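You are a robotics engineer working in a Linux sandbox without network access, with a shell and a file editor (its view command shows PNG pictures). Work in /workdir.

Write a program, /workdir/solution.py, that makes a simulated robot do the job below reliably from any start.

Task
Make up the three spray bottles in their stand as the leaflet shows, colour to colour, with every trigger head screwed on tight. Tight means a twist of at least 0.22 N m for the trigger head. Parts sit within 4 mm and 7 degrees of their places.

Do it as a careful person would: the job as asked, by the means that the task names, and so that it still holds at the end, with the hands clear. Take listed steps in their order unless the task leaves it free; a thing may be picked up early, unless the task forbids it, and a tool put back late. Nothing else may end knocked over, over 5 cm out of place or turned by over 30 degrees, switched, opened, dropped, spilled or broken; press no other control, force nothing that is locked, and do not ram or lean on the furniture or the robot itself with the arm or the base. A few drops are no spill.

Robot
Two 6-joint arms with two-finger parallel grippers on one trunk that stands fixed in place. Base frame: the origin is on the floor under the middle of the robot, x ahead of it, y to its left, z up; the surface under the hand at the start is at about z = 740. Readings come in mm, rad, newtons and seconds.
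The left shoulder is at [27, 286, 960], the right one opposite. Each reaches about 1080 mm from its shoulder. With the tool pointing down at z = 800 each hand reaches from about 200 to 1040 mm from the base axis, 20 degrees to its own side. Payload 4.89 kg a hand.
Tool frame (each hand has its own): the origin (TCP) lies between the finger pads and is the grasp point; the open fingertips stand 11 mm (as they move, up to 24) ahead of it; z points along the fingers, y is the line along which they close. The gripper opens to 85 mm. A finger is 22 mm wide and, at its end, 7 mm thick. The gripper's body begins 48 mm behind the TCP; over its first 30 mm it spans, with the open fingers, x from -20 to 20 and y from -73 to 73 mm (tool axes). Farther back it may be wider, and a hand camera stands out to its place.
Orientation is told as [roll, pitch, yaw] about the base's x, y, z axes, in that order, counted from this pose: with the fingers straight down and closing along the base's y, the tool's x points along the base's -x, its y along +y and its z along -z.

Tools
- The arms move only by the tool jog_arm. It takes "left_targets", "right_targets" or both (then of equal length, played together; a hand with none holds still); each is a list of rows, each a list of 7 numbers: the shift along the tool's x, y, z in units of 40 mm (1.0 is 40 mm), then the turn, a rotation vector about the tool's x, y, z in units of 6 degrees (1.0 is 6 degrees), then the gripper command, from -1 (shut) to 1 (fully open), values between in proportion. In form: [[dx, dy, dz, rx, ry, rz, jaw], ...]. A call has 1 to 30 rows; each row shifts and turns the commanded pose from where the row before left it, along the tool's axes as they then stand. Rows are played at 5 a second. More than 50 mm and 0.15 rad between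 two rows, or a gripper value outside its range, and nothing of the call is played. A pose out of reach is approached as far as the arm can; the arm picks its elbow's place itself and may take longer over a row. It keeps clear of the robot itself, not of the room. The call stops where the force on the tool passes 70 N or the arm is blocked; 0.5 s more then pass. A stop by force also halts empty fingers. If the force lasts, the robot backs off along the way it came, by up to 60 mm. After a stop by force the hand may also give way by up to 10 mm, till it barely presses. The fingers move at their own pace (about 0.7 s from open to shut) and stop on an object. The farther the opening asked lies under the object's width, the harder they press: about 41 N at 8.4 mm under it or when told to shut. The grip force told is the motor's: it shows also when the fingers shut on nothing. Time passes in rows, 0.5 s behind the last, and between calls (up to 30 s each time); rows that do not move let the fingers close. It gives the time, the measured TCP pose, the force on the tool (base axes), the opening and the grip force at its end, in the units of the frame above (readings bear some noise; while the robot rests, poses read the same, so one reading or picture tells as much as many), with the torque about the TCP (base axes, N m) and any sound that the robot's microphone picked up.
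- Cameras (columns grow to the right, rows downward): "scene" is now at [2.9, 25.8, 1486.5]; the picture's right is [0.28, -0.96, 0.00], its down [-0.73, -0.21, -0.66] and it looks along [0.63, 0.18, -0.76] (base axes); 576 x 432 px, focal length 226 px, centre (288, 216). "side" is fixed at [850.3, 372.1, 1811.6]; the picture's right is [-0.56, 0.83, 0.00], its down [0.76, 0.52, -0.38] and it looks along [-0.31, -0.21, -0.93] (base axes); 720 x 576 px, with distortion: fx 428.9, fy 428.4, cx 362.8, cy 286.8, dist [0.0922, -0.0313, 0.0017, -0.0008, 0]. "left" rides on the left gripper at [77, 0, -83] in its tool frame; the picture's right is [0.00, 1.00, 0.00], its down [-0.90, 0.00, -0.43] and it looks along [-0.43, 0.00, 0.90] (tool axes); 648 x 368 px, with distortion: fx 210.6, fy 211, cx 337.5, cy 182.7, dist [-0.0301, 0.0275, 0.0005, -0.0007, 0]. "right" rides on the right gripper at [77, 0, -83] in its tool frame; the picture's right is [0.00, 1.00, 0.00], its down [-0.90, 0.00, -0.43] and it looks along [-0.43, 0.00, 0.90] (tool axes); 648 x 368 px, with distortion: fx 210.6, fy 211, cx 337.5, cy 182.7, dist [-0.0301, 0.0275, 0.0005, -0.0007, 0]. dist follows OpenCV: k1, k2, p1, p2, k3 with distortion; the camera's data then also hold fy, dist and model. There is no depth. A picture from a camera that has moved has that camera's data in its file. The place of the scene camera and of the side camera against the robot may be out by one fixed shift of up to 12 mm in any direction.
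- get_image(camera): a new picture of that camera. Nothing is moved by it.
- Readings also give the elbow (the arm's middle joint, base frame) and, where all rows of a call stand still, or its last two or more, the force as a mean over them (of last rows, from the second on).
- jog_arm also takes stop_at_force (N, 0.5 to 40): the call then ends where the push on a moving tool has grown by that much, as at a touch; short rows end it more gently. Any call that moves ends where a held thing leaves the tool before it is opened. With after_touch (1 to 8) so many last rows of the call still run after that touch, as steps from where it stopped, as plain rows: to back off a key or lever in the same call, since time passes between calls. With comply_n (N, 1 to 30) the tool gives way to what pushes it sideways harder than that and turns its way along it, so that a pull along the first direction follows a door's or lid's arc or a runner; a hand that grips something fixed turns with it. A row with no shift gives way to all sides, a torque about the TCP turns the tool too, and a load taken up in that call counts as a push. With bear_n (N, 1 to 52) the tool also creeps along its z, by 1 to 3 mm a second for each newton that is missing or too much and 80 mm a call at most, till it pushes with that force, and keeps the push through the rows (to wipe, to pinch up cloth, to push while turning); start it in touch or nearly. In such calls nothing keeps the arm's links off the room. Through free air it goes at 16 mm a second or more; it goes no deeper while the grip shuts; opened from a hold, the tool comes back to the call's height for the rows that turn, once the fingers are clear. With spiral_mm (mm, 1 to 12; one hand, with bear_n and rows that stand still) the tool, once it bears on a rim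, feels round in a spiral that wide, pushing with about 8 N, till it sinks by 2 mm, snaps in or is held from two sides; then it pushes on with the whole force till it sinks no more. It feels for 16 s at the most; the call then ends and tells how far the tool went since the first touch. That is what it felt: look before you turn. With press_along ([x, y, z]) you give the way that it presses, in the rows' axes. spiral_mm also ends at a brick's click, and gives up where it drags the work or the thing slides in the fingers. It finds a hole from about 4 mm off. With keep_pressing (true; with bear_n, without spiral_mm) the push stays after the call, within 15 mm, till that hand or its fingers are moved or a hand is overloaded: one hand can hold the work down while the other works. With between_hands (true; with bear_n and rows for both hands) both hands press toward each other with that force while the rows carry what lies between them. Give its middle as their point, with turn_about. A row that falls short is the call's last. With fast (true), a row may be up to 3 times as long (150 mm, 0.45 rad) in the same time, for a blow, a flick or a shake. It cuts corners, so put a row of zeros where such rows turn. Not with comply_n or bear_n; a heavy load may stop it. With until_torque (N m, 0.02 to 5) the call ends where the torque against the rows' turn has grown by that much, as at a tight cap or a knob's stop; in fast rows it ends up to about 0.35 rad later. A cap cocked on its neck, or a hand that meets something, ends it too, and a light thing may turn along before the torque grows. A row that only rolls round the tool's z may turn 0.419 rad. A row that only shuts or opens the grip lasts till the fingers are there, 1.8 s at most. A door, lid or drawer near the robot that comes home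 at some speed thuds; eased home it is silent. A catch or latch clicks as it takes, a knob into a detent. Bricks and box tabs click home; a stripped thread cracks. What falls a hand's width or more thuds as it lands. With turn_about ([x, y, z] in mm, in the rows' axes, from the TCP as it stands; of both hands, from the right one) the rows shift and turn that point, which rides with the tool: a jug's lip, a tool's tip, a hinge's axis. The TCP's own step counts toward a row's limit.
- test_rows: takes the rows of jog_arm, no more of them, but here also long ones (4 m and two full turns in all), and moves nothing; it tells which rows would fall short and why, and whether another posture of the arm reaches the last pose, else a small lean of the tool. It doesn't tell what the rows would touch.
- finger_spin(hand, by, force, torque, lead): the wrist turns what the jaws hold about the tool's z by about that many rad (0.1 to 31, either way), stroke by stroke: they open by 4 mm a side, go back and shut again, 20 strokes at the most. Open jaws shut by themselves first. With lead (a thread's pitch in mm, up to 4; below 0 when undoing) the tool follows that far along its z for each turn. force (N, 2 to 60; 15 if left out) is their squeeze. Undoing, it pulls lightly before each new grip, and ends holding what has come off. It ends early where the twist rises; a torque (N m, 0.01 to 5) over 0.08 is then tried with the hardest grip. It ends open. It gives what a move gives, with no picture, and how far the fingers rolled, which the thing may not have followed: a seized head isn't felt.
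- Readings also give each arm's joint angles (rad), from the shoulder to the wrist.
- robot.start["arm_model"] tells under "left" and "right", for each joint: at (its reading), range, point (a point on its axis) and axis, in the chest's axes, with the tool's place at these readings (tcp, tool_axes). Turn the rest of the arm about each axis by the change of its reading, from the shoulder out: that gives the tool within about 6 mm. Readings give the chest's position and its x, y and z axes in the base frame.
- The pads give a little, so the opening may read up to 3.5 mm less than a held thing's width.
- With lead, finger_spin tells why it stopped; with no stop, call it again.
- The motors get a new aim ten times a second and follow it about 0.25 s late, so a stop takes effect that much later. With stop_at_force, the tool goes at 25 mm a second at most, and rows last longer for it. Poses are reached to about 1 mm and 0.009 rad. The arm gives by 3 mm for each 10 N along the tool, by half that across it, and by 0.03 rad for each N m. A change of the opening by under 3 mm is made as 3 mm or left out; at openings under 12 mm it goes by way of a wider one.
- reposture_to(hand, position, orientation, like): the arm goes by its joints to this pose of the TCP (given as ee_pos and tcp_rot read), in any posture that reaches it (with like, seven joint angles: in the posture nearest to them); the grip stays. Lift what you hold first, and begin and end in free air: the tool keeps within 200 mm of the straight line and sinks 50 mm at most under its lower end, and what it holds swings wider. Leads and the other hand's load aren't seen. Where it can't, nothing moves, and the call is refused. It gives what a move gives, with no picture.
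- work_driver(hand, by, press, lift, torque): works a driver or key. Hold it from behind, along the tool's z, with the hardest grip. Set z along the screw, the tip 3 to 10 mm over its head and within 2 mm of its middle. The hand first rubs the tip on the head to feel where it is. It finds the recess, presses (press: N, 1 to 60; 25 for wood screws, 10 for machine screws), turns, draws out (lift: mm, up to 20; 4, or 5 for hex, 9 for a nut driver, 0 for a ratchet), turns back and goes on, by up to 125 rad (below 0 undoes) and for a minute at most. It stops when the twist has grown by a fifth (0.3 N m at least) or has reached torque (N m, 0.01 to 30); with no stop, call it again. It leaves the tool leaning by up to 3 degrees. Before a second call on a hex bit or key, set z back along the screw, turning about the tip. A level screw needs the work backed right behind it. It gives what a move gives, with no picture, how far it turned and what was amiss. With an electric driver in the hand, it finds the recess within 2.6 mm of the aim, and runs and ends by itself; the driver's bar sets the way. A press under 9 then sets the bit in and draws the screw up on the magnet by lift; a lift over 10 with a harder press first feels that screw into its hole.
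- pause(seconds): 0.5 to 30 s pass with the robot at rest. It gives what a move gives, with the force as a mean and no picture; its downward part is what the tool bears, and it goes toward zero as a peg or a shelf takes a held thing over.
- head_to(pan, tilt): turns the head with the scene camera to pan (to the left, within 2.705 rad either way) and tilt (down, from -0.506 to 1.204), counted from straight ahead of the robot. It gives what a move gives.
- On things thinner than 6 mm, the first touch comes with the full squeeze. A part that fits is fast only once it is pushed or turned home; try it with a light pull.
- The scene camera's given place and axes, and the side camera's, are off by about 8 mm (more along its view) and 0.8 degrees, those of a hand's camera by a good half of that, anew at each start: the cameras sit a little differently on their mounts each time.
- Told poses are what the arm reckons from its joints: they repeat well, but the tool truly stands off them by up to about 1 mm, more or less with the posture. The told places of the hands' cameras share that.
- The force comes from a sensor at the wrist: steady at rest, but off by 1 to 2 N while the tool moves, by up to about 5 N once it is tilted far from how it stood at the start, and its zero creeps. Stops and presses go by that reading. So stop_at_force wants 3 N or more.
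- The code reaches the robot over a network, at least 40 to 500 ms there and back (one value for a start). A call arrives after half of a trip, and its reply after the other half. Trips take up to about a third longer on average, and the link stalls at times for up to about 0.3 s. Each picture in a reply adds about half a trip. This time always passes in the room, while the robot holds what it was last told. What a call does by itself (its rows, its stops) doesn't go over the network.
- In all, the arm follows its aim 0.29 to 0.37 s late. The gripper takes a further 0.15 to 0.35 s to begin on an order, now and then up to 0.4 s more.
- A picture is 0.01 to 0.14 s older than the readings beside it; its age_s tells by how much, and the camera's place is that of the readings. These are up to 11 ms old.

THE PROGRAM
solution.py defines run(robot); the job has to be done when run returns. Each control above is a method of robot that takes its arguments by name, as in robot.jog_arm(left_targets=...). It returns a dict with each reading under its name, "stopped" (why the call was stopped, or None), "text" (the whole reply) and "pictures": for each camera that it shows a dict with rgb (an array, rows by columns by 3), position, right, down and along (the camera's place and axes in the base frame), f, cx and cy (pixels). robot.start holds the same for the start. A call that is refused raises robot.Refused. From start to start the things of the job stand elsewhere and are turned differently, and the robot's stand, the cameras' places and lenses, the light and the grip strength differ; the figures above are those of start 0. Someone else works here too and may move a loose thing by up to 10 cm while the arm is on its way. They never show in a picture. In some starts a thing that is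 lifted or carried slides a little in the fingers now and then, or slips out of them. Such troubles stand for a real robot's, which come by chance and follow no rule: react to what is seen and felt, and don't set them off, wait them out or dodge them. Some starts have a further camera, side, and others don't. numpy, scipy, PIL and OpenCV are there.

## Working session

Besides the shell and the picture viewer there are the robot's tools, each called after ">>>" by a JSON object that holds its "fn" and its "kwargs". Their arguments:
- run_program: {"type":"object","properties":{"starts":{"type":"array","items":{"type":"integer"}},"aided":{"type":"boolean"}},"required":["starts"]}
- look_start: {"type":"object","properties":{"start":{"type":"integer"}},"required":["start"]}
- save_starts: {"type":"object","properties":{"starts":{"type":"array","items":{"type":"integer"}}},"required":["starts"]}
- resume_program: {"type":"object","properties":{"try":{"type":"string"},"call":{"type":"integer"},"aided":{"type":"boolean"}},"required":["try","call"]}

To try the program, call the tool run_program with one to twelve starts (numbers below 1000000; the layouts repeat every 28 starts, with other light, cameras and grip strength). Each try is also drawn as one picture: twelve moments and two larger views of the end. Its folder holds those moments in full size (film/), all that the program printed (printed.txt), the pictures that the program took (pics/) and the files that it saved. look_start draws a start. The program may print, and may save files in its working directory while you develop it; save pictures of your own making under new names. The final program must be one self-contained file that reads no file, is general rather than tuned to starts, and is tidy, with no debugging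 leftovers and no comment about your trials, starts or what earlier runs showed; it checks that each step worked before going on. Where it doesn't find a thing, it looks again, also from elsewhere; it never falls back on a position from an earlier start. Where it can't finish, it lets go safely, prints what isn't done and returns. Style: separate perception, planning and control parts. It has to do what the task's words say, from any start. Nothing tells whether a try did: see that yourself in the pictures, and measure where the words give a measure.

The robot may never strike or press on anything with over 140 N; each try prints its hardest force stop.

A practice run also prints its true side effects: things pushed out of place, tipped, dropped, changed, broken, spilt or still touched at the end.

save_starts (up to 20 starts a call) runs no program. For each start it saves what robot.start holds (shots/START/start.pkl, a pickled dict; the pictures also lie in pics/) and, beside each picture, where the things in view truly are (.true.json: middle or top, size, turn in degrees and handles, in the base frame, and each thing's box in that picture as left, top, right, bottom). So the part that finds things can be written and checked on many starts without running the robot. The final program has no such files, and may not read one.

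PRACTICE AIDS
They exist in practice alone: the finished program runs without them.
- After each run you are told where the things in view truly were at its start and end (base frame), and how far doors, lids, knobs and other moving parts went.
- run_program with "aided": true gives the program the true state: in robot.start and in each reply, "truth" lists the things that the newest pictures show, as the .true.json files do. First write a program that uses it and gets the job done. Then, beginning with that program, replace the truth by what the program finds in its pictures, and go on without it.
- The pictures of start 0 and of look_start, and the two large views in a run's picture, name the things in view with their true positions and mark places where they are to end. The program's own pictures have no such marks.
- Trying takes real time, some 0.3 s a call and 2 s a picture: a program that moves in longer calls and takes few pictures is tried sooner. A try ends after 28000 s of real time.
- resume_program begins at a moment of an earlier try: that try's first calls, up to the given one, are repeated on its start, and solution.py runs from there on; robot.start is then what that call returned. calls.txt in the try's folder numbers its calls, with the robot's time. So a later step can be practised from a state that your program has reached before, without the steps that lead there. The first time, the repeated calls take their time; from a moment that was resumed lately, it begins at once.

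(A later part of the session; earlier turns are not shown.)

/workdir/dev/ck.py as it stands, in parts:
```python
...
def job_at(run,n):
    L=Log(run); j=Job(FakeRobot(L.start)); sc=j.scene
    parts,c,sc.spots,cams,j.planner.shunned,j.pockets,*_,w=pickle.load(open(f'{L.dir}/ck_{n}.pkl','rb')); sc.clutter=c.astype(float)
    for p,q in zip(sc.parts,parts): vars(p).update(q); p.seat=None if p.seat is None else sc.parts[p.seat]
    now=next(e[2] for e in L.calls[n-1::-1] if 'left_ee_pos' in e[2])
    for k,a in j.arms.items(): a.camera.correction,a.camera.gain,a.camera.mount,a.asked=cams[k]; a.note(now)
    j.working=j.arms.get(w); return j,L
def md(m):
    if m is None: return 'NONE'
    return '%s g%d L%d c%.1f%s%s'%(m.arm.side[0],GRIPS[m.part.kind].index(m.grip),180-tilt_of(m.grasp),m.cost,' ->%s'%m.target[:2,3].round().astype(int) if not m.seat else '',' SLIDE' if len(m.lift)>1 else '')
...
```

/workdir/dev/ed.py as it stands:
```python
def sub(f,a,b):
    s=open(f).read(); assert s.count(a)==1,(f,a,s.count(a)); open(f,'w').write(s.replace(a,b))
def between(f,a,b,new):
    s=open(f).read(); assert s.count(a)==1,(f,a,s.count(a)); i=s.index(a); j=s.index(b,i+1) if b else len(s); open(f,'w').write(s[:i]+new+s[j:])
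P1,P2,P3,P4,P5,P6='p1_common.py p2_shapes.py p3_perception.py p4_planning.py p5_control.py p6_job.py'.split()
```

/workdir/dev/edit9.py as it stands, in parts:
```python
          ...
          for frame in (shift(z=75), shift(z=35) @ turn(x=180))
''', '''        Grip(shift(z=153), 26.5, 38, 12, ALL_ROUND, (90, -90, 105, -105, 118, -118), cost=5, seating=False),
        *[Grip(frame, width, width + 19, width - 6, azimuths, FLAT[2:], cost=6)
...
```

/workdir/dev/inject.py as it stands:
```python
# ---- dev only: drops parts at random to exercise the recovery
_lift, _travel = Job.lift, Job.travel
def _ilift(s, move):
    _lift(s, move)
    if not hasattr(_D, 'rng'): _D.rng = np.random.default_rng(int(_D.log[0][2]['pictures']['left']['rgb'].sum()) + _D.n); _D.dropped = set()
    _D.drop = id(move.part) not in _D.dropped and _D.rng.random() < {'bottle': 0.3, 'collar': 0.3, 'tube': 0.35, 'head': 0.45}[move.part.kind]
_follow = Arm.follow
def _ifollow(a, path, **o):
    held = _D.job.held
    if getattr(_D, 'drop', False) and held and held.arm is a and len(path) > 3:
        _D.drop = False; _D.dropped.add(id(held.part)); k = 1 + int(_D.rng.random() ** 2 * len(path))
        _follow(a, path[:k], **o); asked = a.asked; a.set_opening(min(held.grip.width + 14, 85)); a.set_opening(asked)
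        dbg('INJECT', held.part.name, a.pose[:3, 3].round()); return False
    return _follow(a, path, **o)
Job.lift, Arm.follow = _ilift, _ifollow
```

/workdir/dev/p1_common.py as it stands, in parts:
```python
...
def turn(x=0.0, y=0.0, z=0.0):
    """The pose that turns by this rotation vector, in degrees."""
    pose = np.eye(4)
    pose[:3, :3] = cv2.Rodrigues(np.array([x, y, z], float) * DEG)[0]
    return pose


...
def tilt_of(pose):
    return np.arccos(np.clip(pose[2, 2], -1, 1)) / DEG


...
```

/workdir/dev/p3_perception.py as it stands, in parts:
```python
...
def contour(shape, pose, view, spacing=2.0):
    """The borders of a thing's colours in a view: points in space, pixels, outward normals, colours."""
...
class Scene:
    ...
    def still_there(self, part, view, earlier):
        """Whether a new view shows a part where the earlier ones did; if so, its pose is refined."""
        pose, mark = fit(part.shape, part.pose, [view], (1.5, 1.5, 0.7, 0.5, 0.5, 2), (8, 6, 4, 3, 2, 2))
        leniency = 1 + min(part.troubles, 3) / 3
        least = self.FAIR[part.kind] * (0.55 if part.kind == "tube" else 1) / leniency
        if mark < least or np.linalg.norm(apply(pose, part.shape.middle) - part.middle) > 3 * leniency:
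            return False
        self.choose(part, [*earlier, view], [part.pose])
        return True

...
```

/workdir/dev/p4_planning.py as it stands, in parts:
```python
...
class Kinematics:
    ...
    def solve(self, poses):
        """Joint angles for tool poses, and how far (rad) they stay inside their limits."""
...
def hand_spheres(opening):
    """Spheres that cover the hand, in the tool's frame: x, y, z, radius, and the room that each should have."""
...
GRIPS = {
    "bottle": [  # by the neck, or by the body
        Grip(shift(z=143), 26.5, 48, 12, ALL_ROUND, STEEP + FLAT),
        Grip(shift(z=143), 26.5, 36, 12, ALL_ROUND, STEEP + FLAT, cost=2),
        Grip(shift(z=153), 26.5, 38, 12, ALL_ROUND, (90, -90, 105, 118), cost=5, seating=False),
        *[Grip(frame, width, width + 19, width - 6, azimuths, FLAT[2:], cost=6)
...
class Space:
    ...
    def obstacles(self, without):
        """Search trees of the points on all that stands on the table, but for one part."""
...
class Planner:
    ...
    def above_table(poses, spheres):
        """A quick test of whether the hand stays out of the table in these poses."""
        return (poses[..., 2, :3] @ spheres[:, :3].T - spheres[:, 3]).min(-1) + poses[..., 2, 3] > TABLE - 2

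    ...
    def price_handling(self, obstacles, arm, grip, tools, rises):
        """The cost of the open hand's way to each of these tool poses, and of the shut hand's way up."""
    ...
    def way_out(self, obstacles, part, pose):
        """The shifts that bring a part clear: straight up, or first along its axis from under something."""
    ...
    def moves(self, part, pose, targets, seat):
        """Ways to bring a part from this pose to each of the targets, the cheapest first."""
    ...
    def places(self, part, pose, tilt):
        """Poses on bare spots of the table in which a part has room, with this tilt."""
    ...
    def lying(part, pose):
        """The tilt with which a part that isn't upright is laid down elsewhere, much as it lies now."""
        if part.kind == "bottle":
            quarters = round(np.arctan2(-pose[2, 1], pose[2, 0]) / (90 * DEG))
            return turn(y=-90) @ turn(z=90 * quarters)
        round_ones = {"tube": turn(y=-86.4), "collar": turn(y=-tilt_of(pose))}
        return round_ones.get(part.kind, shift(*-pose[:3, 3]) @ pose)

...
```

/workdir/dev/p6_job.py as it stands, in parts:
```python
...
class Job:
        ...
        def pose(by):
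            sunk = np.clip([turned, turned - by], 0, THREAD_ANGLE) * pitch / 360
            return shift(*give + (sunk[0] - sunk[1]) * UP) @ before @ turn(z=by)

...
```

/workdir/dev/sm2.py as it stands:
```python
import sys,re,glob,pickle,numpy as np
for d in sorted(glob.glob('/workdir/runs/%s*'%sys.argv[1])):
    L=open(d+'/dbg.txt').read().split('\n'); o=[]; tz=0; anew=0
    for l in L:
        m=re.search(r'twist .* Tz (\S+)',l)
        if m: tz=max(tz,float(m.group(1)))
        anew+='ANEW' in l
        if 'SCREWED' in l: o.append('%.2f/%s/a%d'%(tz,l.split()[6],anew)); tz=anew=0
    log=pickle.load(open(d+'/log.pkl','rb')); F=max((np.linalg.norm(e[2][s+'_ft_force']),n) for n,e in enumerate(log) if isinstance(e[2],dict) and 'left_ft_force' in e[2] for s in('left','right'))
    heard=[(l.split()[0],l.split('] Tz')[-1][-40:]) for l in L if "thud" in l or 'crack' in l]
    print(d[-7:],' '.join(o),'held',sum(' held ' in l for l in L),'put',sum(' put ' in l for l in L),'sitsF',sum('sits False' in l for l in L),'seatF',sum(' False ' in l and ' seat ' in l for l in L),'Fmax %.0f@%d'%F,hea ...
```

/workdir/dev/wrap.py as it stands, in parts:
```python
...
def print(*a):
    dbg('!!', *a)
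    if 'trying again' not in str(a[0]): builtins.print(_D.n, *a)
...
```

```bash
cd /workdir/dev; OMP_NUM_THREADS=1 python - <<'E'
from ck import *
j,L=job_at('044_start74',324)
p=j.scene.bottles['blue']; P=j.planner
print(pz(p.shape,p.pose), len(P.shunned))
obs=P.space.obstacles(p); lift=P.way_out(obs,p,p.pose); print(lift)
for arm in P.arms:
  for gi,g in enumerate(GRIPS['bottle']):
    c=P.price_handling(obs,arm,g,p.pose@g.poses,lift)
    ok=np.flatnonzero(np.isfinite(c))
    print(arm.side,gi,[(int(g.leans[k]),round(c[k],1),round(180-tilt_of(p.pose@g.poses[k])),int(np.sign(g.poses[k][2,0]))) for k in ok][:12])
pl=P.places(p,p.pose,P.lying(p,p.pose)); print(len(pl)); 
ms=P.moves(p,p.pose,pl,None); print([md(m) for m in ms[:6]])
pl=P.places(p,p.pose,turn()); print(len(pl)); 
ms=P.moves(p,p.pose,pl,None); print([md(m) for m in ms[:6]])
E
```

```text
[562.  181.2 789.8] yaw -20.8 tilt 116.1 1
[[ 0.  0. 35.]]
left 0 []
left 1 []
left 2 []
left 3 []
left 4 []
left 5 []
left 6 []
left 7 []
left 8 [(105, np.float64(3.5), 59, 1)]
right 0 []
right 1 []
right 2 []
right 3 []
right 4 []
right 5 []
right 6 []
right 7 []
right 8 []
36
[]
90
[]
```

```bash
cd /workdir/dev; OMP_NUM_THREADS=1 python - <<'E'
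from ck import *
j,L=job_at('044_start74',324)
p=j.scene.bottles['blue']; P=j.planner
obs=P.space.obstacles(p)
g=GRIPS['bottle'][2]
sp=hand_spheres(g.opening)
for k,q in enumerate(g.poses):
    T=p.pose@q
    if 180-tilt_of(T)>50: continue
    for arm in P.arms:
        jo,sl=arm.kinematics.solve(T)
        room=P.space.room(obs,arm,jo[None],sp)[0][0]; i=room.argmin()
        print(arm.side,int(g.leans[k]),int(np.sign(q[2,0])),'lean',round(180-tilt_of(T)),'slack %.2f'%sl,jo.round(2),'room %.1f'%room[i],sp[i] if i<len(sp) else i-len(sp), 'table',P.above_table(T,sp))
E
```

```text
left 90 -1 lean 37 slack 0.77 [ 0.05  0.73  1.62  1.93  2.07 -0.07] room -33.6 0 table False
right 90 -1 lean 37 slack -0.22 [0.71 1.5  0.   0.88 1.73 0.53] room -53.3 [-7.5  22.5  19.33  3.7   7.  ] table False
left 90 -1 lean 29 slack 0.99 [-0.04  0.75  1.52  1.84  1.85 -0.15] room -29.5 0 table True
right 90 -1 lean 29 slack -0.22 [0.65 1.49 0.   0.99 1.54 0.47] room -20.1 [-7.5  22.5  19.33  3.7   7.  ] table True
left 90 -1 lean 26 slack 1.10 [-0.14  0.79  1.4   1.74  1.63 -0.23] room -26.4 0 table True
right 90 -1 lean 26 slack -0.22 [0.58 1.49 0.   1.1  1.33 0.43] room -26.2 0 table True
left 90 -1 lean 31 slack 1.04 [-0.23  0.86  1.29  1.62  1.42 -0.31] room -25.4 0 table True
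right 90 -1 lean 31 slack 0.45 [0.52 1.19 0.67 1.56 1.11 0.4 ] room -25.3 0 table True
left 90 -1 lean 41 slack 0.92 [-0.31  0.94  1.18  1.48  1.22 -0.4 ] room -33.2 [ -7.5  -22.5   19.33   3.7    7.  ] table False
right 90 -1 lean 41 slack 0.59 [0.45 1.1  0.95 1.83 0.89 0.4 ] room -33.2 [ -7.5  -22.5   19.33   3.7    7.  ] table False
left 90 1 lean 48 slack -0.12 [ 0.13  0.74  1.72  1.98  2.3  -3.12] room -44.5 [  7.5  -22.5   19.33   3.7    7.  ] table False
right 90 1 lean 48 slack -0.22 [ 0.76  1.53  0.    0.75  1.92 -2.53] room -68.1 [  7.5  -22.5   19.33   3.7    7.  ] table False
left 105 1 lean 41 slack 0.06 [0.13 0.65 1.95 2.47 2.28 2.93] room -27.6 [ 84.   0. -97.  30.  20.] table False
right 105 1 lean 41 slack -0.22 [ 0.8   1.52  0.    0.96  2.04 -2.59] room -39.9 [  7.5  -22.5   19.33   3.7    7.  ] table False
left 118 1 lean 38 slack 0.27 [0.1  0.62 2.1  2.9  2.2  2.73] room -19.7 [ 84.   0. -97.  30.  20.] table True
right 118 1 lean 38 slack -0.08 [ 0.83  1.46  0.14  1.25  2.14 -2.67] room -19.7 [ 84.   0. -97.  30.  20.] table True
left 90 1 lean 37 slack -0.08 [0.05 0.73 1.62 1.93 2.07 3.07] room -33.6 0 table False
right 90 1 lean 37 slack -0.22 [ 0.71  1.5   0.    0.88  1.73 -2.61] room -53.3 [  7.5  -22.5   19.33   3.7    7.  ] table False
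left 105 1 lean 28 slack 0.07 [0.04 0.62 1.85 2.35 2.04 2.92] room -25.9 [ 84.   0. -97.  30.  20.] table True
right 105 1 lean 28 slack -0.22 [ 0.74  1.49  0.    1.09  1.85 -2.63] room -27.1 [ 84.   0. -97.  30.  20.] table True
left 118 1 lean 24 slack 0.20 [0.01 0.57 2.02 2.72 1.98 2.79] room -19.1 [ 84.   0. -97.  30.  20.] table True
right 118 1 lean 24 slack 0.33 [ 0.77  1.23  0.56  1.59  1.95 -2.66] room -19.1 [ 84.   0. -97.  30.  20.] table True
left 90 1 lean 29 slack 0.00 [-0.04  0.75  1.52  1.84  1.85  2.99] room -29.5 0 table True
right 90 1 lean 29 slack -0.22 [ 0.65  1.49  0.    0.99  1.54 -2.67] room -26.9 [ 84.   0. -97.  30.  20.] table True
left 105 1 lean 16 slack 0.09 [-0.06  0.63  1.75  2.23  1.81  2.91] room -25.8 [ 84.   0. -97.  30.  20.] table True
right 105 1 lean 16 slack 0.17 [ 0.68  1.29  0.39  1.42  1.65 -2.64] room -25.8 [ 84.   0. -97.  30.  20.] table True
left 118 1 lean 11 slack 0.16 [-0.09  0.57  1.92  2.57  1.75  2.83] room -20.4 [ 84.   0. -97.  30.  20.] table True
right 118 1 lean 11 slack 0.36 [ 0.71  1.1   0.82  1.84  1.75 -2.63] room -20.4 [ 84.   0. -97.  30.  20.] table True
left 90 1 lean 26 slack 0.08 [-0.14  0.79  1.4   1.74  1.63  2.92] room -26.4 0 table True
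right 90 1 lean 26 slack -0.22 [ 0.58  1.49  0.    1.1   1.33 -2.71] room -26.4 [ 84.   0. -97.  30.  20.] table True
left 105 1 lean 11 slack 0.11 [-0.16  0.67  1.64  2.11  1.58  2.88] room -28.5 [ 84.   0. -97.  30.  20.] table True
right 105 1 lean 11 slack 0.36 [ 0.62  1.12  0.76  1.73  1.44 -2.63] room -28.5 [ 84.   0. -97.  30.  20.] table True
left 118 1 lean 3 slack 0.13 [-0.19  0.6   1.83  2.44  1.52  2.86] room -16.5 [ 84.   0. -97.  30.  20.] table True
right 118 1 lean 3 slack 0.41 [ 0.65  1.    1.04  2.09  1.55 -2.58] room -16.5 [ 84.   0. -97.  30.  20.] table True
left 90 1 lean 31 slack 0.16 [-0.23  0.86  1.29  1.62  1.42  2.83] room -26.8 [ 84.   0. -97.  30.  20.] table True
right 90 1 lean 31 slack 0.26 [ 0.52  1.19  0.67  1.56  1.11 -2.74] room -26.8 [ 84.   0. -97.  30.  20.] table True
left 105 1 lean 20 slack 0.14 [-0.26  0.72  1.54  1.99  1.36  2.85] room -29.7 [ 84.   0. -97.  30.  20.] table True
right 105 1 lean 20 slack 0.39 [ 0.55  1.02  1.02  2.01  1.22 -2.6 ] room -29.7 [ 84.   0. -97.  30.  20.] table True
left 118 1 lean 16 slack 0.11 [-0.28  0.65  1.74  2.33  1.3   2.88] room -16.7 [ 84.   0. -97.  30.  20.] table True
right 118 1 lean 16 slack 0.49 [ 0.59  0.94  1.22  2.34  1.35 -2.5 ] room -16.7 [ 84.   0. -97.  30.  20.] table True
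left 90 1 lean 41 slack 0.26 [-0.31  0.94  1.18  1.48  1.22  2.74] room -33.2 [ 7.5  22.5  19.33  3.7   7.  ] table False
right 90 1 lean 41 slack 0.25 [ 0.45  1.1   0.95  1.83  0.89 -2.74] room -33.2 [ 7.5  22.5  19.33  3.7   7.  ] table False
left 105 1 lean 32 slack 0.19 [-0.34  0.8   1.45  1.86  1.14  2.81] room -27.7 [ 84.   0. -97.  30.  20.] table True
right 105 1 lean 32 slack 0.46 [ 0.49  0.98  1.22  2.29  1.01 -2.54] room -27.7 [ 84.   0. -97.  30.  20.] table True
left 118 1 lean 29 slack 0.11 [-0.37  0.71  1.66  2.22  1.08  2.89] room -19.0 [ 84.   0. -97.  30.  20.] table True
right 118 1 lean 29 slack 0.60 [ 0.53  0.92  1.38  2.61  1.16 -2.39] room -19.0 [ 84.   0. -97.  30.  20.] table True
left 105 1 lean 46 slack 0.25 [-0.42  0.88  1.36  1.71  0.94  2.74] room -32.1 [ 2.5  27.5  13.93  5.5   7.  ] table False
right 105 1 lean 46 slack 0.50 [ 0.43  0.99  1.37  2.61  0.8  -2.41] room -32.1 [ 2.5  27.5  13.93  5.5   7.  ] table False
left 118 1 lean 42 slack 0.11 [-0.44  0.78  1.6   2.11  0.88  2.89] room -19.8 [ 84.   0. -97.  30.  20.] table False
right 118 1 lean 42 slack 0.68 [ 0.48  0.95  1.5   2.93  0.98 -2.23] room -19.8 [ 84.   0. -97.  30.  20.] table False
left 90 -1 lean 48 slack 0.54 [0.13 0.74 1.72 1.98 2.3  0.02] room -44.5 [-7.5  22.5  19.33  3.7   7.  ] table False
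right 90 -1 lean 48 slack -0.22 [0.76 1.53 0.   0.75 1.92 0.61] room -68.1 [-7.5  22.5  19.33  3.7   7.  ] table False
```

```bash
cd /workdir/dev; OMP_NUM_THREADS=1 python - <<'E'
from ed import *
sub(P4,"(90, -90, 105, 118), cost=5","(90, -90, 105, -105, 118, -118), cost=5")
sub(P3,'''        """Whether a new view shows a part where the earlier ones did; if so, its pose is refined."""
''','''        """Whether a new view agrees with where the earlier ones showed a part; if so, its pose is refined."""
        if contour(part.shape, part.pose, view) is None:
            return True
''')
E
cat build.sh; ./build.sh dev; cat resume.txt
```

```text
#!/bin/sh
# ./build.sh -> clean solution ; ./build.sh dev -> with recording wrapper ; ./build.sh dev drop -> also random drops
cd /workdir/dev; cat p[0-9]_*.py > ../solution.py; [ "$1" = dev ] && cat wrap.py >> ../solution.py; [ "$2" = drop ] && cat inject.py >> ../solution.py
python -m py_compile ../solution.py && wc -l ../solution.py; rm -rf ../__pycache__
2220 ../solution.py
044_start74 324
```

>>> {"fn": "resume_program", "kwargs": {"try": "044_start74", "call": 324, "aided": true}}

```text
start 74: the program ran to its end; ended at 1934 s after 680 calls; force stops 0; side effects: none; picture: runs/046_start74/film.png
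truly, at the start (base frame, mm): bottle stand middle [484.0, 121.0, 763.0], turned -97.0 degrees; washroom refill bottle middle [435.0, 455.0, 834.0], turned -90.0 degrees; warning collar middle [263.0, 558.0, 745.0], turned -47.0 degrees; dip tube middle [325.0, -249.0, 835.0], turned -91.0 degrees; glass refill bottle middle [300.0, 242.0, 826.0], turned 144.0 degrees; warning collar middle [273.0, 469.0, 751.0], turned -81.0 degrees; dip tube middle [420.0, -250.0, 835.0], turned -91.0 degrees; counter refill bottle middle [277.0, 137.0, 826.0], turned 51.0 degrees; warning collar middle [303.0, 386.0, 753.0], turned 23.0 degrees; dip tube middle [515.0, -251.0, 835.0], turned -91.0 degrees; trigger head middle [400.0, -326.0, 760.0], turned -31.0 degrees; trigger head middle [318.0, -98.0, 764.0], turned -22.0 degrees; trigger head middle [466.0, -202.0, 765.0], turned -180.0 degrees; cistern block box middle [560.0, -385.0, 781.0], turned -86.0 degrees; spray leaflet middle [758.0, 118.0, 873.0], turned -83.0 degrees; cistern block box middle [650.0, -380.0, 781.0], turned -96.0 degrees
truly, at the end (base frame, mm): bottle stand middle [484.0, 121.0, 763.0], turned -97.0 degrees; washroom refill bottle middle [499.0, 234.0, 839.0], turned -97.0 degrees; warning collar middle [484.0, 121.0, 899.0], turned -131.0 degrees; glass refill bottle middle [485.0, 120.0, 839.0], turned -98.0 degrees; warning collar middle [469.0, 6.0, 899.0], turned -99.0 degrees; counter refill bottle middle [469.0, 7.0, 839.0], turned 83.0 degrees; warning collar middle [499.0, 235.0, 899.0], turned -3.0 degrees; trigger head middle [483.0, 237.0, 940.0], turned -98.0 degrees; trigger head middle [468.0, 123.0, 940.0], turned -97.0 degrees; trigger head middle [453.0, 9.0, 940.0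], turned -99.0 degrees; bleach ticket middle [486.0, 722.0, 771.0], turned -90.0 degrees; small floor cleaner bottle middle [616.0, 740.0, 829.0], turned -100.0 degrees; toilet cleaner ticket middle [534.0, 722.0, 771.0], turned -90.0 degrees; small bathroom cleaner bottle middle [616.0, 828.0, 829.0], turned 96.0 degrees; ticket board middle [510.0, 770.0, 750.0], turned -90.0 degrees; small toilet cleaner bottle middle [615.0, 651.0, 829.0], turned 78.0 degrees
truly, parts that move: yellow display tray front wall turns from 90 (shut) to 0 (open) degrees: 0 at the start, 0 to 0 on the way, 0 at the end; yellow display tray right front ear turns from 90 (shut) to 0 (open) degrees: 0 at the start, 0 to 0 on the way, 0 at the end; yellow display tray left front ear turns from 90 (shut) to 0 (open) degrees: 0 at the start, 0 to 0 on the way, 0 at the end; yellow display tray left inner wall turns from 90 (shut) to 0 (open) degrees: 0 at the start, 0 to 0 on the way, 0 at the end; yellow display tray left wall top turns from 90 (shut) to 0 (open) degrees: 0 at the start, 0 to 0 on the way, 0 at the end
1004 All three bottles are made up.
calls 1004 robot s 1934 real s 1603
```

```bash
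cd /workdir; cat runs/046_start74/dbg.txt | grep -v "twist\|stopped in row" | cut -c1-150 | head -40; python dev/sm2.py 046
```

```text
324 0 CK blue bottle
335 556 close blue bottle True 0.75 [561.1 181.8 789.9] y-21 t116 err [-0.9  0.8 -0.1] (y54 t117)
336 556 PICK blue bottle left g2 L118 cost 14.0 -> [233. -46.] 
340 570  still True 0.49 0.69 [561.6 181.8 790.7] y-20 t117 err [-0.4  0.8  0.7] (y54 t117)
343 577  still True  [561.6 181.8 790.7] y-20 t117 err [-0.4  0.8  0.7] (y54 t117)
346 583  still True  [561.6 181.8 790.7] y-20 t117 err [-0.4  0.8  0.7] (y54 t117)
352 595  held 0.00 0.06 (19 fits) d [0. 0. 0.] [-0.  0.  0.] [276.3  27.9 827.9] y60 t90 err [ 0.3 -1.1  0.9] (y-73 t89)
354 602  put o 25.0 rel target [-0.3  1.  -0.1]
356 605 CK blue bottle
367 627 close blue bottle True 0.61 [281.1  26.6 773.1] y65 t91 err [ 1.1 -0.4  1.1] (y-25 t91)
368 627 PICK blue bottle right g0 L45 cost 3.7 -> [402. 238.] 
372 637  still True 0.69 0.68 [280.7  26.8 773.4] y68 t91 err [ 0.7 -0.2  1.4] (y-25 t91)
375 644  still True 0.70 0.68 [280.7  26.9 773.4] y68 t91 err [ 0.7 -0.1  1.4] (y-25 t91)
378 650  still True 0.64 0.67 [280.7  27.  773.4] y68 t91 err [0.7 0.  1.4] (y-25 t91)
384 662  held 0.19 0.39 (19 fits) d [-0.8  0.1 -0.8] [-0.2 -0.7  0.4] [402.2 238.8 882.6] y60 t0 err [ 0.2 -0.2 -0.4] (y-119 t0)
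386 668  put o 25.0 rel target [0.  0.3 0.2]
388 672 CK blue bottle
396 683 close blue bottle True 0.74 0.61 [402.1 237.4 826. ] y61 t0 err [ 1.1 -0.6  0. ] (y-119 t0)
397 683 PICK blue bottle right g0 L0 cost 0.1 -> stand 
402 697  still True 0.58 0.66 0.59 [401.8 237.7 826. ] y61 t0 err [ 0.8 -0.3  0. ] (y-119 t0)
405 704  still True 0.63 0.63 0.61 [401.8 237.6 826. ] y61 t0 err [ 0.8 -0.4  0. ] (y-119 t0)
408 709  still True 0.67 0.60 0.60 [401.9 237.4 826. ] y61 t0 err [ 0.9 -0.6  0. ] (y-119 t0)
415 719  held 0.44 0.60 (19 fits) d [-0.4 -0.   6.8] [ 0.1  0.  -0.1] [485.1 121.2 898.4] y82 t0 err [ 0.1  0.2 -5.6] (y-98 t1)
415 719  seat stand True 0.51 [484.2 121.  762.6] y-98 t0 err [ 0.2  0.  -0.4] (y-97 t0)
423 732  held 0.59 0.63 (19 fits) d [-0.1  0.1 -0. ] [-0. -0. -0.] [484.2 121.3 906.3] y83 t0 err [ 0.2  0.3 -5.7] (y-98 t0)
423 732  seat stand True 0.54 [484.  121.  762.6] y-97 t0 err [ 0.  -0.  -0.4] (y-97 t0)
431 743  frame 0.46 [-0.6  0.3 -0.8] sight [ 0.06 -0.87 -0.49] y [-0.13 -0.99 -0.  ]
431 743  held 0.36 0.53 (19 fits) d [-0.1  0.1 -5.8] [-0.4  0.2 -0.2] [484.3 120.5 912.1] y83 t0 err [ 0.3 -0.5  0.1] (y-98 t0)
434 756  put o 25.7 rel target [ 0.7 -0.5 -0.1]
437 760  sits True 0.61 [484.  121.  838.9] y83 t0 err [ 0.  -0.  -0.1] (y-98 t0)
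437 760 CK collar
447 787 close collar True 0.74 0.74 [303.1 386.3 751.3] y-1 t0 err [ 0.1  0.3 -1.7] (y23 t0)
448 787 PICK collar right g0 L15 cost 0.5 -> red bottle 
453 803  still True 0.88 0.78 0.77 [303.1 386.3 752.2] y0 t0 err [ 0.1  0.3 -0.8] (y23 t0)
456 810  still True 0.86 0.77 0.77 [303.1 386.4 752.7] y1 t0 err [ 0.1  0.4 -0.3] (y23 t0)
459 815  still True 0.74 0.76 0.75 [303.1 386.4 752.8] y2 t0 err [ 0.1  0.4 -0.2] (y23 t0)
466 825  held 0.69 0.83 (11 fits) d [-1.3  0.1  2.5] [-0.1 -1.5  0. ] [497.8 237.7 946.7] y-22 t2 err [-0.2  1.7 -1.3] (y0 t1)
466 825  seat red bottle True 0.59 [499.5 235.4 838.2] y87 t0 err [ 0.5 -0.6 -0.8] (y-93 t0)
468 832  put o 42.1 rel target [-0.1  0.4 -0.4]
471 835  sits True 0.73 [499.6 235.4 898.2] y-18 t0 err [-0.4  0.4 -0.8] (y7 t0)
start74 0.36/739.6/a1 0.38/740.3/a1 0.52/742.4/a1 held 14 put 12 sitsF 0 seatF 0 Fmax 8@188 []
```

View /workdir/runs/046_start74/film.png

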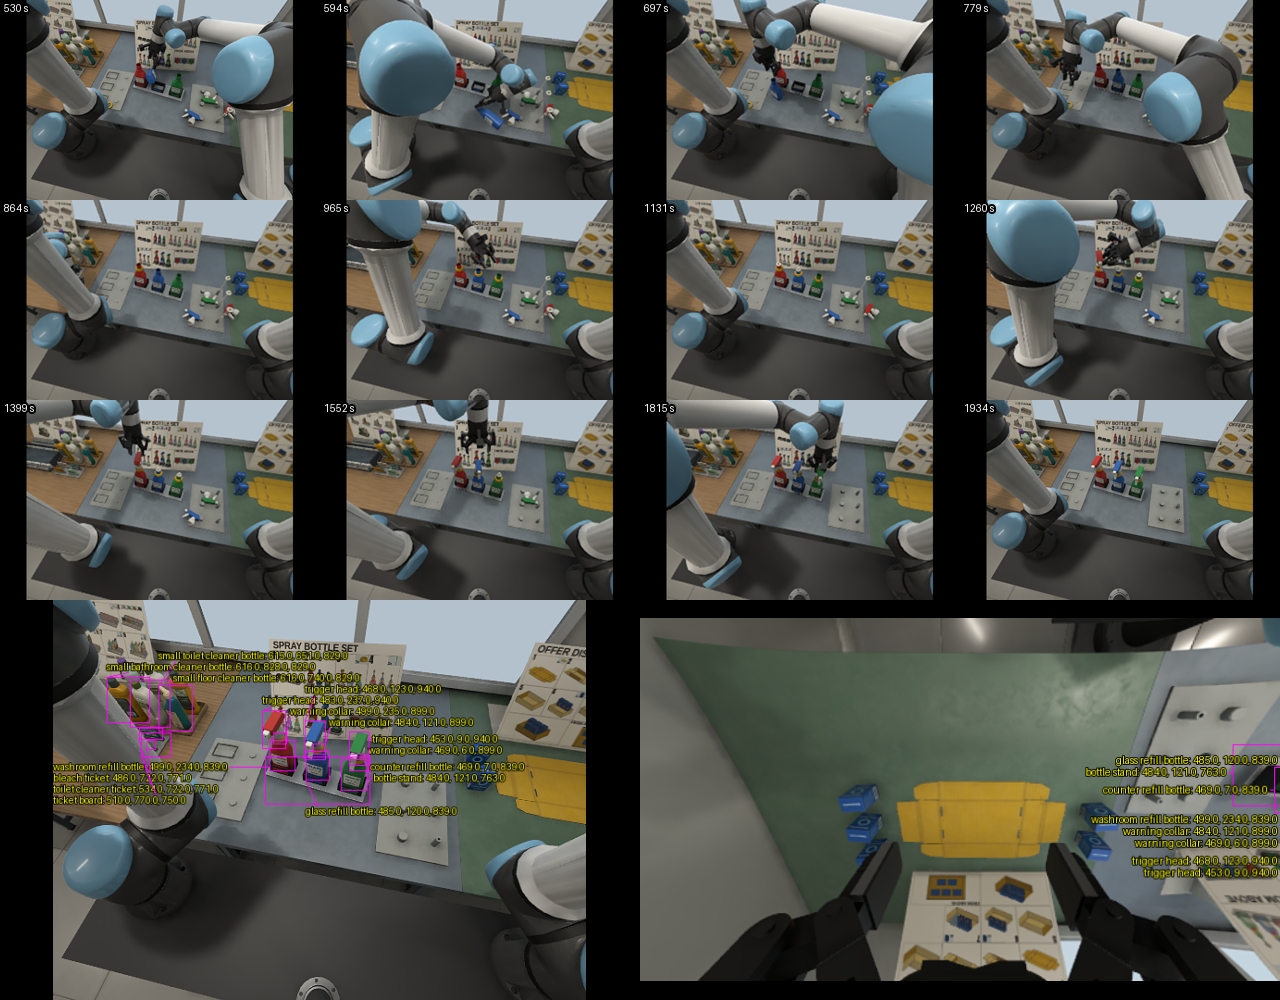

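```bash
cd /workdir/dev; ./build.sh; awk 'length>120' ../solution.py; cat p1_common.py p2_shapes.py p5_control.py
```

```text
2114 ../solution.py
"""Makes up three spray bottles in their stand: bottles, collars, dip tubes, trigger heads.

Parts of this file: geometry and part shapes, perception, planning, control, the job.
Lengths are in mm; a pose is a 4 x 4 matrix in the robot's base frame.
"""
import contextlib
import copy
import dataclasses
import functools
import itertools

import cv2
import numpy as np
from scipy import ndimage
from scipy.optimize import least_squares, linear_sum_assignment
from scipy.spatial import ConvexHull, cKDTree
from scipy.spatial.transform import Rotation

# ======================================================================================
# Geometry
# ======================================================================================

TABLE = 740.0  # height of the table's top
TABLE_EDGE = 185.0  # x of its near edge
TABLE_MIDDLE = np.array([520.0, 150.0, TABLE])
PINCH = 16.0  # how far ahead of the TCP the pads' ends pinch a part
UP = np.array([0.0, 0.0, 1.0])
DEG = np.pi / 180


def shift(x=0.0, y=0.0, z=0.0):
    """The pose that shifts by this vector."""
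    pose = np.eye(4)
    pose[:3, 3] = x, y, z
    return pose


def turn(x=0.0, y=0.0, z=0.0):
    """The pose that turns by this rotation vector, in degrees."""
    pose = np.eye(4)
    pose[:3, :3] = cv2.Rodrigues(np.array([x, y, z], float) * DEG)[0]
    return pose


def inverse(pose):
    return np.linalg.inv(pose)


def apply(pose, points):
    return np.asarray(points, float) @ pose[:3, :3].T + pose[:3, 3]


def unit(vectors):
    return vectors / np.maximum(np.linalg.norm(vectors, axis=-1, keepdims=True), 1e-12)


def wrap(degrees, period=360.0):
    """The same angle, within half a period of zero."""
    return (degrees + period / 2) % period - period / 2


def yaw_of(pose):
    return np.arctan2(pose[1, 0] - pose[0, 1], pose[0, 0] + pose[1, 1]) / DEG


def tilt_of(pose):
    return np.arccos(np.clip(pose[2, 2], -1, 1)) / DEG


def rotation_between(a, b):
    """The rotation vector from pose a to pose b, in degrees about the axes of a."""
    return Rotation.from_matrix(a[:3, :3].T @ b[:3, :3]).as_rotvec() / DEG


def gap(a, b):
    """How far apart two poses are, in mm and in degrees."""
    return np.linalg.norm(a[:3, 3] - b[:3, 3]), np.linalg.norm(rotation_between(a, b))


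def blend(a, b, share):
    """The pose at this share of the straight way from a to b."""
    place = a[:3, 3] + share * (b[:3, 3] - a[:3, 3])
    return shift(*(place - a[:3, 3])) @ a @ turn(*(share * rotation_between(a, b)))


def tool_pose(place, yaw=0.0, pitch=0.0, roll=0.0):
    """A pose of the tool; with no angles the fingers point straight down."""
    return shift(*place) @ turn(z=yaw) @ turn(y=pitch) @ turn(x=roll) @ turn(y=180)


def fingertip(opening):
    """How far the fingertips stand ahead of the TCP: they swing on links as they close."""
    return np.sqrt(57.15 ** 2 - (opening / 2 - 5.5) ** 2) - 32.6


# ======================================================================================
# Shapes of the parts and of the gripper, as sets of convex pieces
# ======================================================================================

COLOURS = ("red", "blue", "green")


def outline(half_x, half_y, corner, z):
    """Points round a rectangle with round corners."""
    angles = (np.arange(32) + 0.5) * np.pi / 16
    flat = np.c_[np.cos(angles), np.sin(angles)]
    return np.c_[np.sign(flat) * [half_x - corner, half_y - corner] + corner * flat, np.full(32, z)]


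def lathe(*sections):
    """A round piece from (radius, height) pairs."""
    return np.vstack([outline(radius, radius, radius, z) for radius, z in sections])


def block(xs, ys, zs):
    """All points with these coordinates; with two of each, the corners of a box."""
    return np.array(list(itertools.product(xs, ys, zs)), float)


def slab(half_width, *profile):
    """A flat piece from the (y, z) points of its side."""
    return np.array([(x, y, z) for x in (-half_width, half_width) for y, z in profile], float)


class Shape:
    """A rigid thing: convex pieces, each with a colour. Its front looks along its -y.

    A piece without a colour isn't looked for; a "hidden" one only covers what lies behind it.
    """

    def __init__(self, *pieces):
        self.colours = np.array([colour for colour, _ in pieces])
        self.pieces = [points for _, points in pieces]
        self.vertices = np.vstack(self.pieces)
        self.starts = np.cumsum([0] + [len(points) for points in self.pieces])
        self.middles = np.array([points.mean(0) for points in self.pieces])
        self.middle = (self.vertices.min(0) + self.vertices.max(0)) / 2
        self.radius = np.linalg.norm(self.vertices - self.middle, axis=1).max()

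    def planes(self):
        return [np.unique(ConvexHull(points).equations.round(5), axis=0) for points in self.pieces]

    def distances(self, points):
        """How far each point lies outside each piece; below zero inside."""
        return np.stack([(points @ planes[:, :3].T + planes[:, 3]).max(1) for planes in self.planes], 1)

    def lattice(self, step, border=0.0):
        """Evenly spaced points in the box round it."""
        low, high = self.vertices.min(0) - border, self.vertices.max(0) + border
        axes = [np.linspace(a, b, int((b - a) / step) + 2) for a, b in zip(low, high)]
        return np.stack(np.meshgrid(*axes), -1).reshape(-1, 3)

    @functools.cache
    def skin(self, step):
        """Points on the surface, about a step apart."""
        found = []
        for points in self.pieces:
            for a, b, c in points[ConvexHull(points).simplices]:
                count = int(max(np.linalg.norm([a - b, b - c, c - a], axis=1)) / step * 2) + 1
                u, v = np.triu_indices(count + 1)
                found.append(a + np.outer(u, b - a) / count + np.outer(count - v, c - a) / count)
        found = thinned(np.vstack(found), step)
        return found[self.distances(found).min(1) > -0.5]


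def thinned(points, step):
    """One of the points from each cube of this size."""
    return points[np.unique(np.round(points[:, :3] / step), axis=0, return_index=True)[1]]


def bottle_shape(colour):
    """Body, shoulder, ring and neck; the origin is under the middle of its base."""
    body = [outline(28.6, 16.5, 12.5, 0), outline(32.4, 20.9, 12.8, 3.2), outline(32.4, 20.9, 12.8, 93.6),
            outline(28.8, 17.8, 12.2, 108), outline(24.2, 17, 15.3, 118), lathe((16, 128))]
    return Shape((colour, np.vstack(body)), (colour, lathe((16, 128), (13.4, 138))),
                 (colour, lathe((17.4, 138.3), (17.4, 141.3))), (colour, lathe((13.4, 141.3), (13.4, 172))))


def head_shape(colour):
    """Body, cap, stem, nozzle and trigger; the origin is under the middle of its cap."""
    core = slab(12.3, (-48.7, 66.7), (18.4, 66.7), (32.8, 48.9), (27.9, 40.1), (-16.9, 40.1), (-48.7, 47.4))
    faces = slab(13.8, (-47.2, 65.2), (17.7, 65.2), (31, 48.8), (27, 41.6), (-16.7, 41.6), (-47.2, 48.6))
    trigger = slab(6, (-42, 46), (-32, 43.5), (-38.7, 25.8), (-55.3, 6.6), (-57.5, 8), (-49.7, 27))
    return Shape((colour, np.vstack([core, faces])), ("white", lathe((17.5, 0), (17.5, 22), (11, 29))),
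                 ("white", lathe((11, 29), (11, 40))), ("white", block((-7, 7), (-63.6, -48.7), (49.4, 64.7))),
                 ("white", trigger))


def collar_shape():
    """A slightly conical ring, wide end down; the origin is in its middle."""
    rims = lathe((22, -5.8), (20.5, 5.8), (16, -5.8), (14.5, 5.8))[::2].reshape(4, 16, 3)
    return Shape(*[("yellow", np.vstack(rims[:, [i - 1, i]])) for i in range(16)])


def stand_shape():
    """A plate with the walls of three pockets; the origin is under the middle of the plate."""
    long, short = (slab(length, (inner, 13), (inner + 4.4, 13), (inner + 4.4, 45.4), (inner, 42.5))
                   for length, inner in ((38.2, 23.3), (27.5, 34.0)))
    walls = [apply(shift(x) @ turn(z=yaw), wall) for x in POCKETS
             for wall, yaw in ((long, 0), (short, 90), (long, 180), (short, 270))]
    return Shape(("", block((-165, 165), (-45, 45), (0, 13))), *[("black", wall) for wall in walls])


POCKETS = (-115.0, 0.0, 115.0)  # along the stand's x
SEAT_HEIGHTS = {"bottle": 13.0, "collar": 146.0, "tube": 13.3, "head": 159.7}  # over the origin of what it sits on
THREAD_PITCH = 3.0
STAND = stand_shape()
COLLAR = collar_shape()
BOTTLES = {colour: bottle_shape(colour) for colour in COLOURS}
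HEADS = {colour: head_shape(colour) for colour in COLOURS}
TUBE = Shape(("white", lathe((2.8, 0), (2.8, 143))), ("white", lathe((2.8, 143), (9.5, 151), (9.5, 159.5))),
             ("white", lathe((13, 159.5), (13, 161.3))), ("white", lathe((4.8, 161.3), (4.8, 174))))
TUBE_TOP = Shape(*[("white", piece) for piece in TUBE.pieces[2:]])
COLLAR_ON_NECK = Shape(*zip(COLLAR.colours, COLLAR.pieces), ("hidden", lathe((13.4, -5), (13.4, 26))))


@functools.cache
def gripper_shape(opening):
    """The fingers, their links and the palm, in the tool's frame."""
    half, tip = opening / 2, fingertip(opening)
    pad = block((-11, 11), (half, half + 7), (tip - 37, tip))
    back = slab(7.5, (half + 7, tip - 2), (half + 13, tip - 6), (half + 14, tip - 45), (half + 2, tip - 45))
    knuckle = slab(13, (half + 1, tip - 38), (half + 15, tip - 36), (half + 31, tip - 46), (half + 31, tip - 54),
                   (half + 1, tip - 50))
    inner = slab(19.5, (half + 1, tip - 42), (half + 10, tip - 38), (half + 14, tip - 48), (19, -88), (7, -82))
    outer = slab(13, (half + 31, tip - 46), (half + 20, tip - 46), (30, -92), (72, -84))
    sides = [piece * (1, side, 1) for piece in (pad, back, knuckle, inner, outer) for side in (1, -1)]
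    return Shape(*[("black", piece) for piece in sides + [block((-26, 26), (-30, 30), (-95, -72))]])


# ======================================================================================
# Control
# ======================================================================================

class Trouble(Exception):
    """A step didn't work out; it may be taken again."""


class Blocked(Trouble):
    """A hand can't get somewhere."""


class Failure(Exception):
    """The job can't be finished."""


class Arm:
    """One arm with its gripper and camera: it follows poses, and keeps its latest readings."""

    def __init__(self, robot, side):
        self.robot, self.side = robot, side
        self.kinematics = Kinematics(robot.start["arm_model"][side], np.array(robot.start["chest position"]))
        self.camera = Camera(robot.start["pictures"][side])
        self.other = None
        self.asked = 85.0
        self.trail = []
        self.note(robot.start)
        self.idle = self.force, self.torque

    def note(self, reply):
        """Takes over the readings of a reply."""
        place, angles, self.opening, self.force, self.torque = (
            np.array(reply[f"{self.side}_{name}"], float)
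            for name in ("ee_pos", "tcp_rot", "opening", "ft_force", "ft_torque"))
        self.pose = tool_pose(place, *angles[::-1] / DEG)
        self.stopped = reply.get("stopped")

    def view(self):
        """A new picture from this hand's camera."""
        picture = self.robot.get_image(camera=self.side)["pictures"][self.side]
        view = View(self.camera, picture, self.pose, float(self.opening))
        self.pose = view.tool
        return view

    def views(self, poses):
        """A picture from each of these poses, which lie close together."""
        views = []
        for pose in poses:
            if not self.is_at(pose, 1.5, 0.5):
                self.follow([pose])
            views.append(self.view())
        return views

    def rows(self, poses):
        """The rows that make the steps from each of these poses to the next."""
        jaw = min(self.asked / 42.5 - 1, 1.0)
        return [[*map(float, np.r_[(inverse(a) @ b)[:3, 3] / 40, rotation_between(a, b) / 6]), jaw]
                for a, b in zip(poses, poses[1:])]

    def jog(self, poses, **options):
        """Plays the steps from the first of these poses on, in one call."""
        self.note(self.robot.jog_arm(**{f"{self.side}_targets": self.rows(poses)}, **options))

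    def can_follow(self, path):
        """Whether the robot has nothing against this path: it is in reach and clear of the robot itself."""
        poses = [path[k] for k in np.unique(np.linspace(0, len(path) - 1, 30).round().astype(int))]
        try:
            reply = self.robot.test_rows(**{f"{self.side}_targets": self.rows([self.pose, *poses])})
        except self.robot.Refused:
            return True
        return "fall short" not in reply["text"]

    def follow(self, path, **options):
        """Goes through these poses on straight lines. Tells whether it has arrived."""
        poses = []
        for a, b in zip([self.pose, *path], path):
            count = int(max(np.divide(gap(a, b), (46, 8)))) + 1
            poses += [blend(a, b, (k + 1) / count) for k in range(count)]
        for first in range(0, len(poses), 30):
            batch = poses[first:first + 30]
            self.trail.append(self.pose)
            self.jog([self.pose, *batch], **options)
            self.trail += [] if self.stopped else batch[:-1]
            if not self.stopped and not self.is_at(batch[-1], 3, 1.5) and self.is_at(batch[-1], 40, 8):
                self.jog([self.pose, batch[-1]], **options)
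            if self.stopped or not self.is_at(batch[-1], 5, 2):
                return False
        return True

    @contextlib.contextmanager
    def excursion(self):
        """Afterwards the hand goes back by the way it came."""
        self.trail = []
        yield
        if not self.follow(self.trail[::-1]):
            raise Blocked("no way back")

    def is_at(self, pose, millimetres, degrees):
        return all(np.less(gap(self.pose, pose), (millimetres, degrees)))

    def feel_to(self, goal, force=5.0):
        """Goes straight to a goal, slowly at first and at last, till it touches something. Gives the way left."""
        start, length = self.pose, max(gap(self.pose, goal)[0], 0.1)
        stations = np.linspace(0, length, int(length / 2.3) + 2)[1:]
        stations = stations[(stations < 30) | (stations > length - 22)]
        self.follow([blend(start, goal, station / length) for station in stations], stop_at_force=force)
        return gap(self.pose, goal)[0]

    def rise(self, height):
        return self.follow([shift(z=height) @ self.pose])

    def set_opening(self, width):
        """Moves the fingers; the force and torque from before count as the idle ones."""
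        if width != self.asked:
            self.asked, self.idle = width, (self.force, self.torque)
            self.jog([self.pose, self.pose])

    @property
    def load(self):
        """The force from what the fingers have shut on."""
        return self.force - self.idle[0]

    @property
    def twisting(self):
        """The clockwise torque on what the fingers have shut on."""
        return self.torque[2] - self.idle[1][2]

    @property
    def gripping(self):
        return self.opening > self.asked + 2.5

    def holds(self, grip):
        """Whether something of this grip's width is between the fingers."""
        return self.gripping and abs(self.opening - grip.width) < 5
```

```bash
cd /workdir/dev; sed -n 274,420p p3_perception.py; grep -n "open(\|truth\|pickle\|start[0-9]\|imwrite" ../solution.py
```

```text
    STEP, LAYER = 3.0, 6.0

    def __init__(self, views, low, high):
        self.views, self.low = views, np.array(low, float)
        self.size = tuple(((np.array(high) - low) / self.STEP).astype(int))
        self.layer = functools.lru_cache(40)(self.slice)

    def slice(self, colour, level):
        """The mean likeness to a colour in one level layer."""
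        plane = level_plane(self.low, self.STEP, TABLE + level * self.LAYER)
        total = sum(view.flattened(colour, plane, self.size) for view in self.views)
        return total[..., 0] / (total[..., 1] + 0.05)

    def contrast(self, colour, inside, around):
        """The mean over one set of points less that over another, for each place that they can be shifted to."""
        cells = np.round((np.vstack([inside, around]) - TABLE * UP) / (self.STEP, self.STEP, self.LAYER)).astype(int)
        shares = [1 / len(inside)] * len(inside) + [-1 / len(around)] * len(around)
        (left, top), (right, bottom) = -cells[:, :2].min(0), self.size - cells[:, :2].max(0)
        total = np.zeros(self.size[::-1], np.float32)
        for (x, y, level), share in zip(cells, shares):
            total[top:bottom, left:right] += share * self.layer(colour, level)[top + y:bottom + y, left + x:right + x]
        return total

    def search(self, part, count=12):
        """Poses of a part, the likeliest first: its colour shows within it, and not round it."""
        inside, around = part.template()
        found = []
        for rest in part.rests():
            core, shell = part.uncovered(apply(rest, inside), rest), apply(rest, around)
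            scores = self.contrast(part.colour, core, shell[shell[:, 2] > TABLE - 3])
            peaks = scores == cv2.dilate(scores, np.ones((11, 11)))
            rows, columns = np.nonzero(peaks & (scores > 0.4 * scores.max()))
            for index in np.argsort(-scores[rows, columns])[:count]:
                place = self.low + self.STEP * np.array([columns[index], rows[index]])
                found.append((scores[rows[index], columns[index]], shift(*place) @ rest))
        return [pose for _, pose in sorted(found, key=lambda entry: -entry[0])]


def resting(shape, tilt, yaws, height=4.0):
    """Poses of a thing that rests over the origin with this tilt, at each of the yaws."""
    middle = apply(tilt, shape.middle)
    rest = shift(-middle[0], -middle[1], TABLE + height - apply(tilt, shape.vertices)[:, 2].min()) @ tilt
    return [turn(z=yaw) @ rest for yaw in yaws]


def stereo(first, second):
    """Points on the edges that two neighbouring views share, and for each the vector by which it may be off."""
    lens, size = first.camera.lens, first.camera.size
    span = np.linalg.norm(second.eye - first.eye)
    across = (second.eye - first.eye) / span
    down = unit(np.cross(first.pose[:3, 2], across))
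    axes = np.column_stack([across, down, np.cross(across, down)])
    corners = first.camera.rays(block((0, size[0]), (0, size[1]), (0,))[:, :2]) @ first.pose[:3, :3].T @ axes
    corners = np.clip(corners[:, :2] / np.maximum(corners[:, 2:], 0.1), -1.5, 1.5) * lens[0, 0]
    low, high = corners.min(0) - (100, 0), corners.max(0)
    flat = np.array([[lens[0, 0], 0, -low[0]], [0, lens[0, 0], -low[1]], [0, 0, 1]])
    left, right = (cv2.warpPerspective(
        np.dstack([cv2.GaussianBlur(view.rgb, (0, 0), 0.7) * 160, view.clear]).astype(np.float32),
        lens @ view.pose[:3, :3].T @ axes @ np.linalg.inv(flat), tuple((high - low).astype(int)),
        flags=cv2.INTER_LINEAR | cv2.WARP_INVERSE_MAP) for view in (first, second))
    matcher = cv2.StereoSGBM_create(4, 96, 5, P1=600, P2=3000, disp12MaxDiff=1, preFilterCap=31, uniquenessRatio=12,
                                    speckleWindowSize=40, speckleRange=1)
    offsets = matcher.compute(*(np.clip(image[..., :3], 0, 255).astype(np.uint8) for image in (left, right))) / 16
    slopes = cv2.Sobel(left[..., :3], -1, 1, 0) / 8
    steepness = np.abs(slopes).max(2)
    crosswise = np.abs(cv2.Sobel(left[..., :3], -1, 0, 1)).max(2) / 8
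    strongest = cv2.dilate(np.maximum(steepness, crosswise), np.ones((15, 15)))
    ridge = (steepness >= cv2.dilate(steepness, np.ones((1, 3)))) & (steepness > np.maximum(3, 0.33 * strongest))
    rows, columns = np.nonzero(ridge & (offsets > 6))
    patches = np.c_[columns, rows][:, None] + block(range(-2, 3), range(-1, 2), (0,))[:, :2]
    patches, offsets = patches[:30000], offsets[rows, columns][:30000]
    seen, slopes = sample(left, patches), sample(slopes, patches)
    energy = (slopes ** 2).sum((1, 2))
    for _ in range(3):
        other = sample(right, patches - offsets[:, None, None] * (1, 0))
        differences = (other - seen)[..., :3]
        differences -= differences.mean(1, keepdims=True)
        offsets = offsets + np.clip((differences * slopes).sum((1, 2)) / energy * 1.3, -0.5, 0.5)
    doubt = np.sqrt((differences ** 2).sum((1, 2)) / energy)
    good = (doubt < 0.5) & (np.minimum(seen, other)[..., 3].min(1) > 0.99)
    depths = lens[0, 0] * span / offsets[good]
    rays = np.c_[patches[good].mean(1), np.ones(good.sum())] @ np.linalg.inv(flat).T @ axes.T
    return first.eye + rays * depths[:, None], rays * (depths / offsets[good] * (0.15 + doubt[good]))[:, None]


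def relief(triplets):
    """Points on what stands on the table, each seen by two pairs of views or more, with their error vectors."""
    clouds = []
    for first, second in (pair for triplet in triplets for pair in itertools.combinations(triplet, 2)):
        points, errors = stereo(first, second)
        doubts, heights = np.linalg.norm(errors, axis=1), points[:, 2] - TABLE
        kept = (heights > 2 + 1.3 * doubts) & (heights < 300) & (doubts < 16) & (points[:, 0] > TABLE_EDGE)
        clouds.append(np.c_[points, errors][kept])
    found = np.vstack(clouds)
    support = sum(cKDTree(cloud[:, :3]).query(found[:, :3], k=[2], distance_upper_bound=5)[0][:, 0] < 5
                  for cloud in clouds)
    return thinned(found[support > 1], 2.5)


def read_marks(pose, views):
    """The stand's pose with the marked side as its front, the colours from left to right, and how sure that is."""
    readings = []
    for front in (pose, pose @ turn(z=180)):
        scores = np.zeros((3, 3))
        for pocket, x in enumerate(POCKETS):
            mark = apply(front, block(x + np.arange(-18, 19, 6), (-28,), (23, 26, 29)))
            wall = apply(front, block((x - 33, x + 33), (-28,), (23, 29)))
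            total, weights = np.zeros(3), 1e-6
            for view in views:
                spots, beside = view.project(mark)[0], view.project(wall)[0]
                sight = view.eye - mark.mean(0)
                height = -unit(sight) @ front[:3, 1] * 20 * view.camera.lens[0, 0] / np.linalg.norm(sight)
                if height > 2 and view.shows(np.vstack([spots, beside])).all():
                    weight = (height / 5) ** 2 * sample(view.likeness("black"), beside[None]).mean() ** 2
                    levels = np.log(np.median(sample(view.rgb, spots[None])[0], axis=0)[[0, 2, 1]] + 0.02)
                    total += weight * np.clip((1.5 * (levels - levels.mean()) - 0.35) / 0.2, -1, 1)
                    weights += weight
            scores[pocket] = total / max(weights, 1.0)
        for order in itertools.permutations(range(3)):
            as_in_leaflet = 1.5 * (order == (0, 1, 2))
            readings.append((scores[range(3), order].sum() + as_in_leaflet, front, [COLOURS[i] for i in order]))
    readings.sort(key=lambda reading: -reading[0])
    return readings[0][1], readings[0][2], readings[0][0] - readings[1][0]


class Part:
    """One of the things of the job, and how far the work on it has come."""

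    def __init__(self, kind, colour, shape):
        self.kind, self.colour, self.shape = kind, colour, shape
        self.name = f"{colour} {kind}" if colour in COLOURS else kind
        self.round = kind in ("collar", "tube")
        self.pose = None  # while it isn't known
        self.last_seen = TABLE_MIDDLE  # where a search for it begins
        self.seat = None  # the part that it sits on
        self.turned = 0.0  # degrees down its thread
        self.threads = []  # after how many degrees it was tight, each time
        self.done = False
        self.dropped = False
        self.troubles = 0

    def lose(self, near, dropped=False):
        """Notes that it has to be looked for, near this place."""
        self.pose, self.seat, self.last_seen = None, None, np.array(near)
        self.dropped |= dropped

    @property
```

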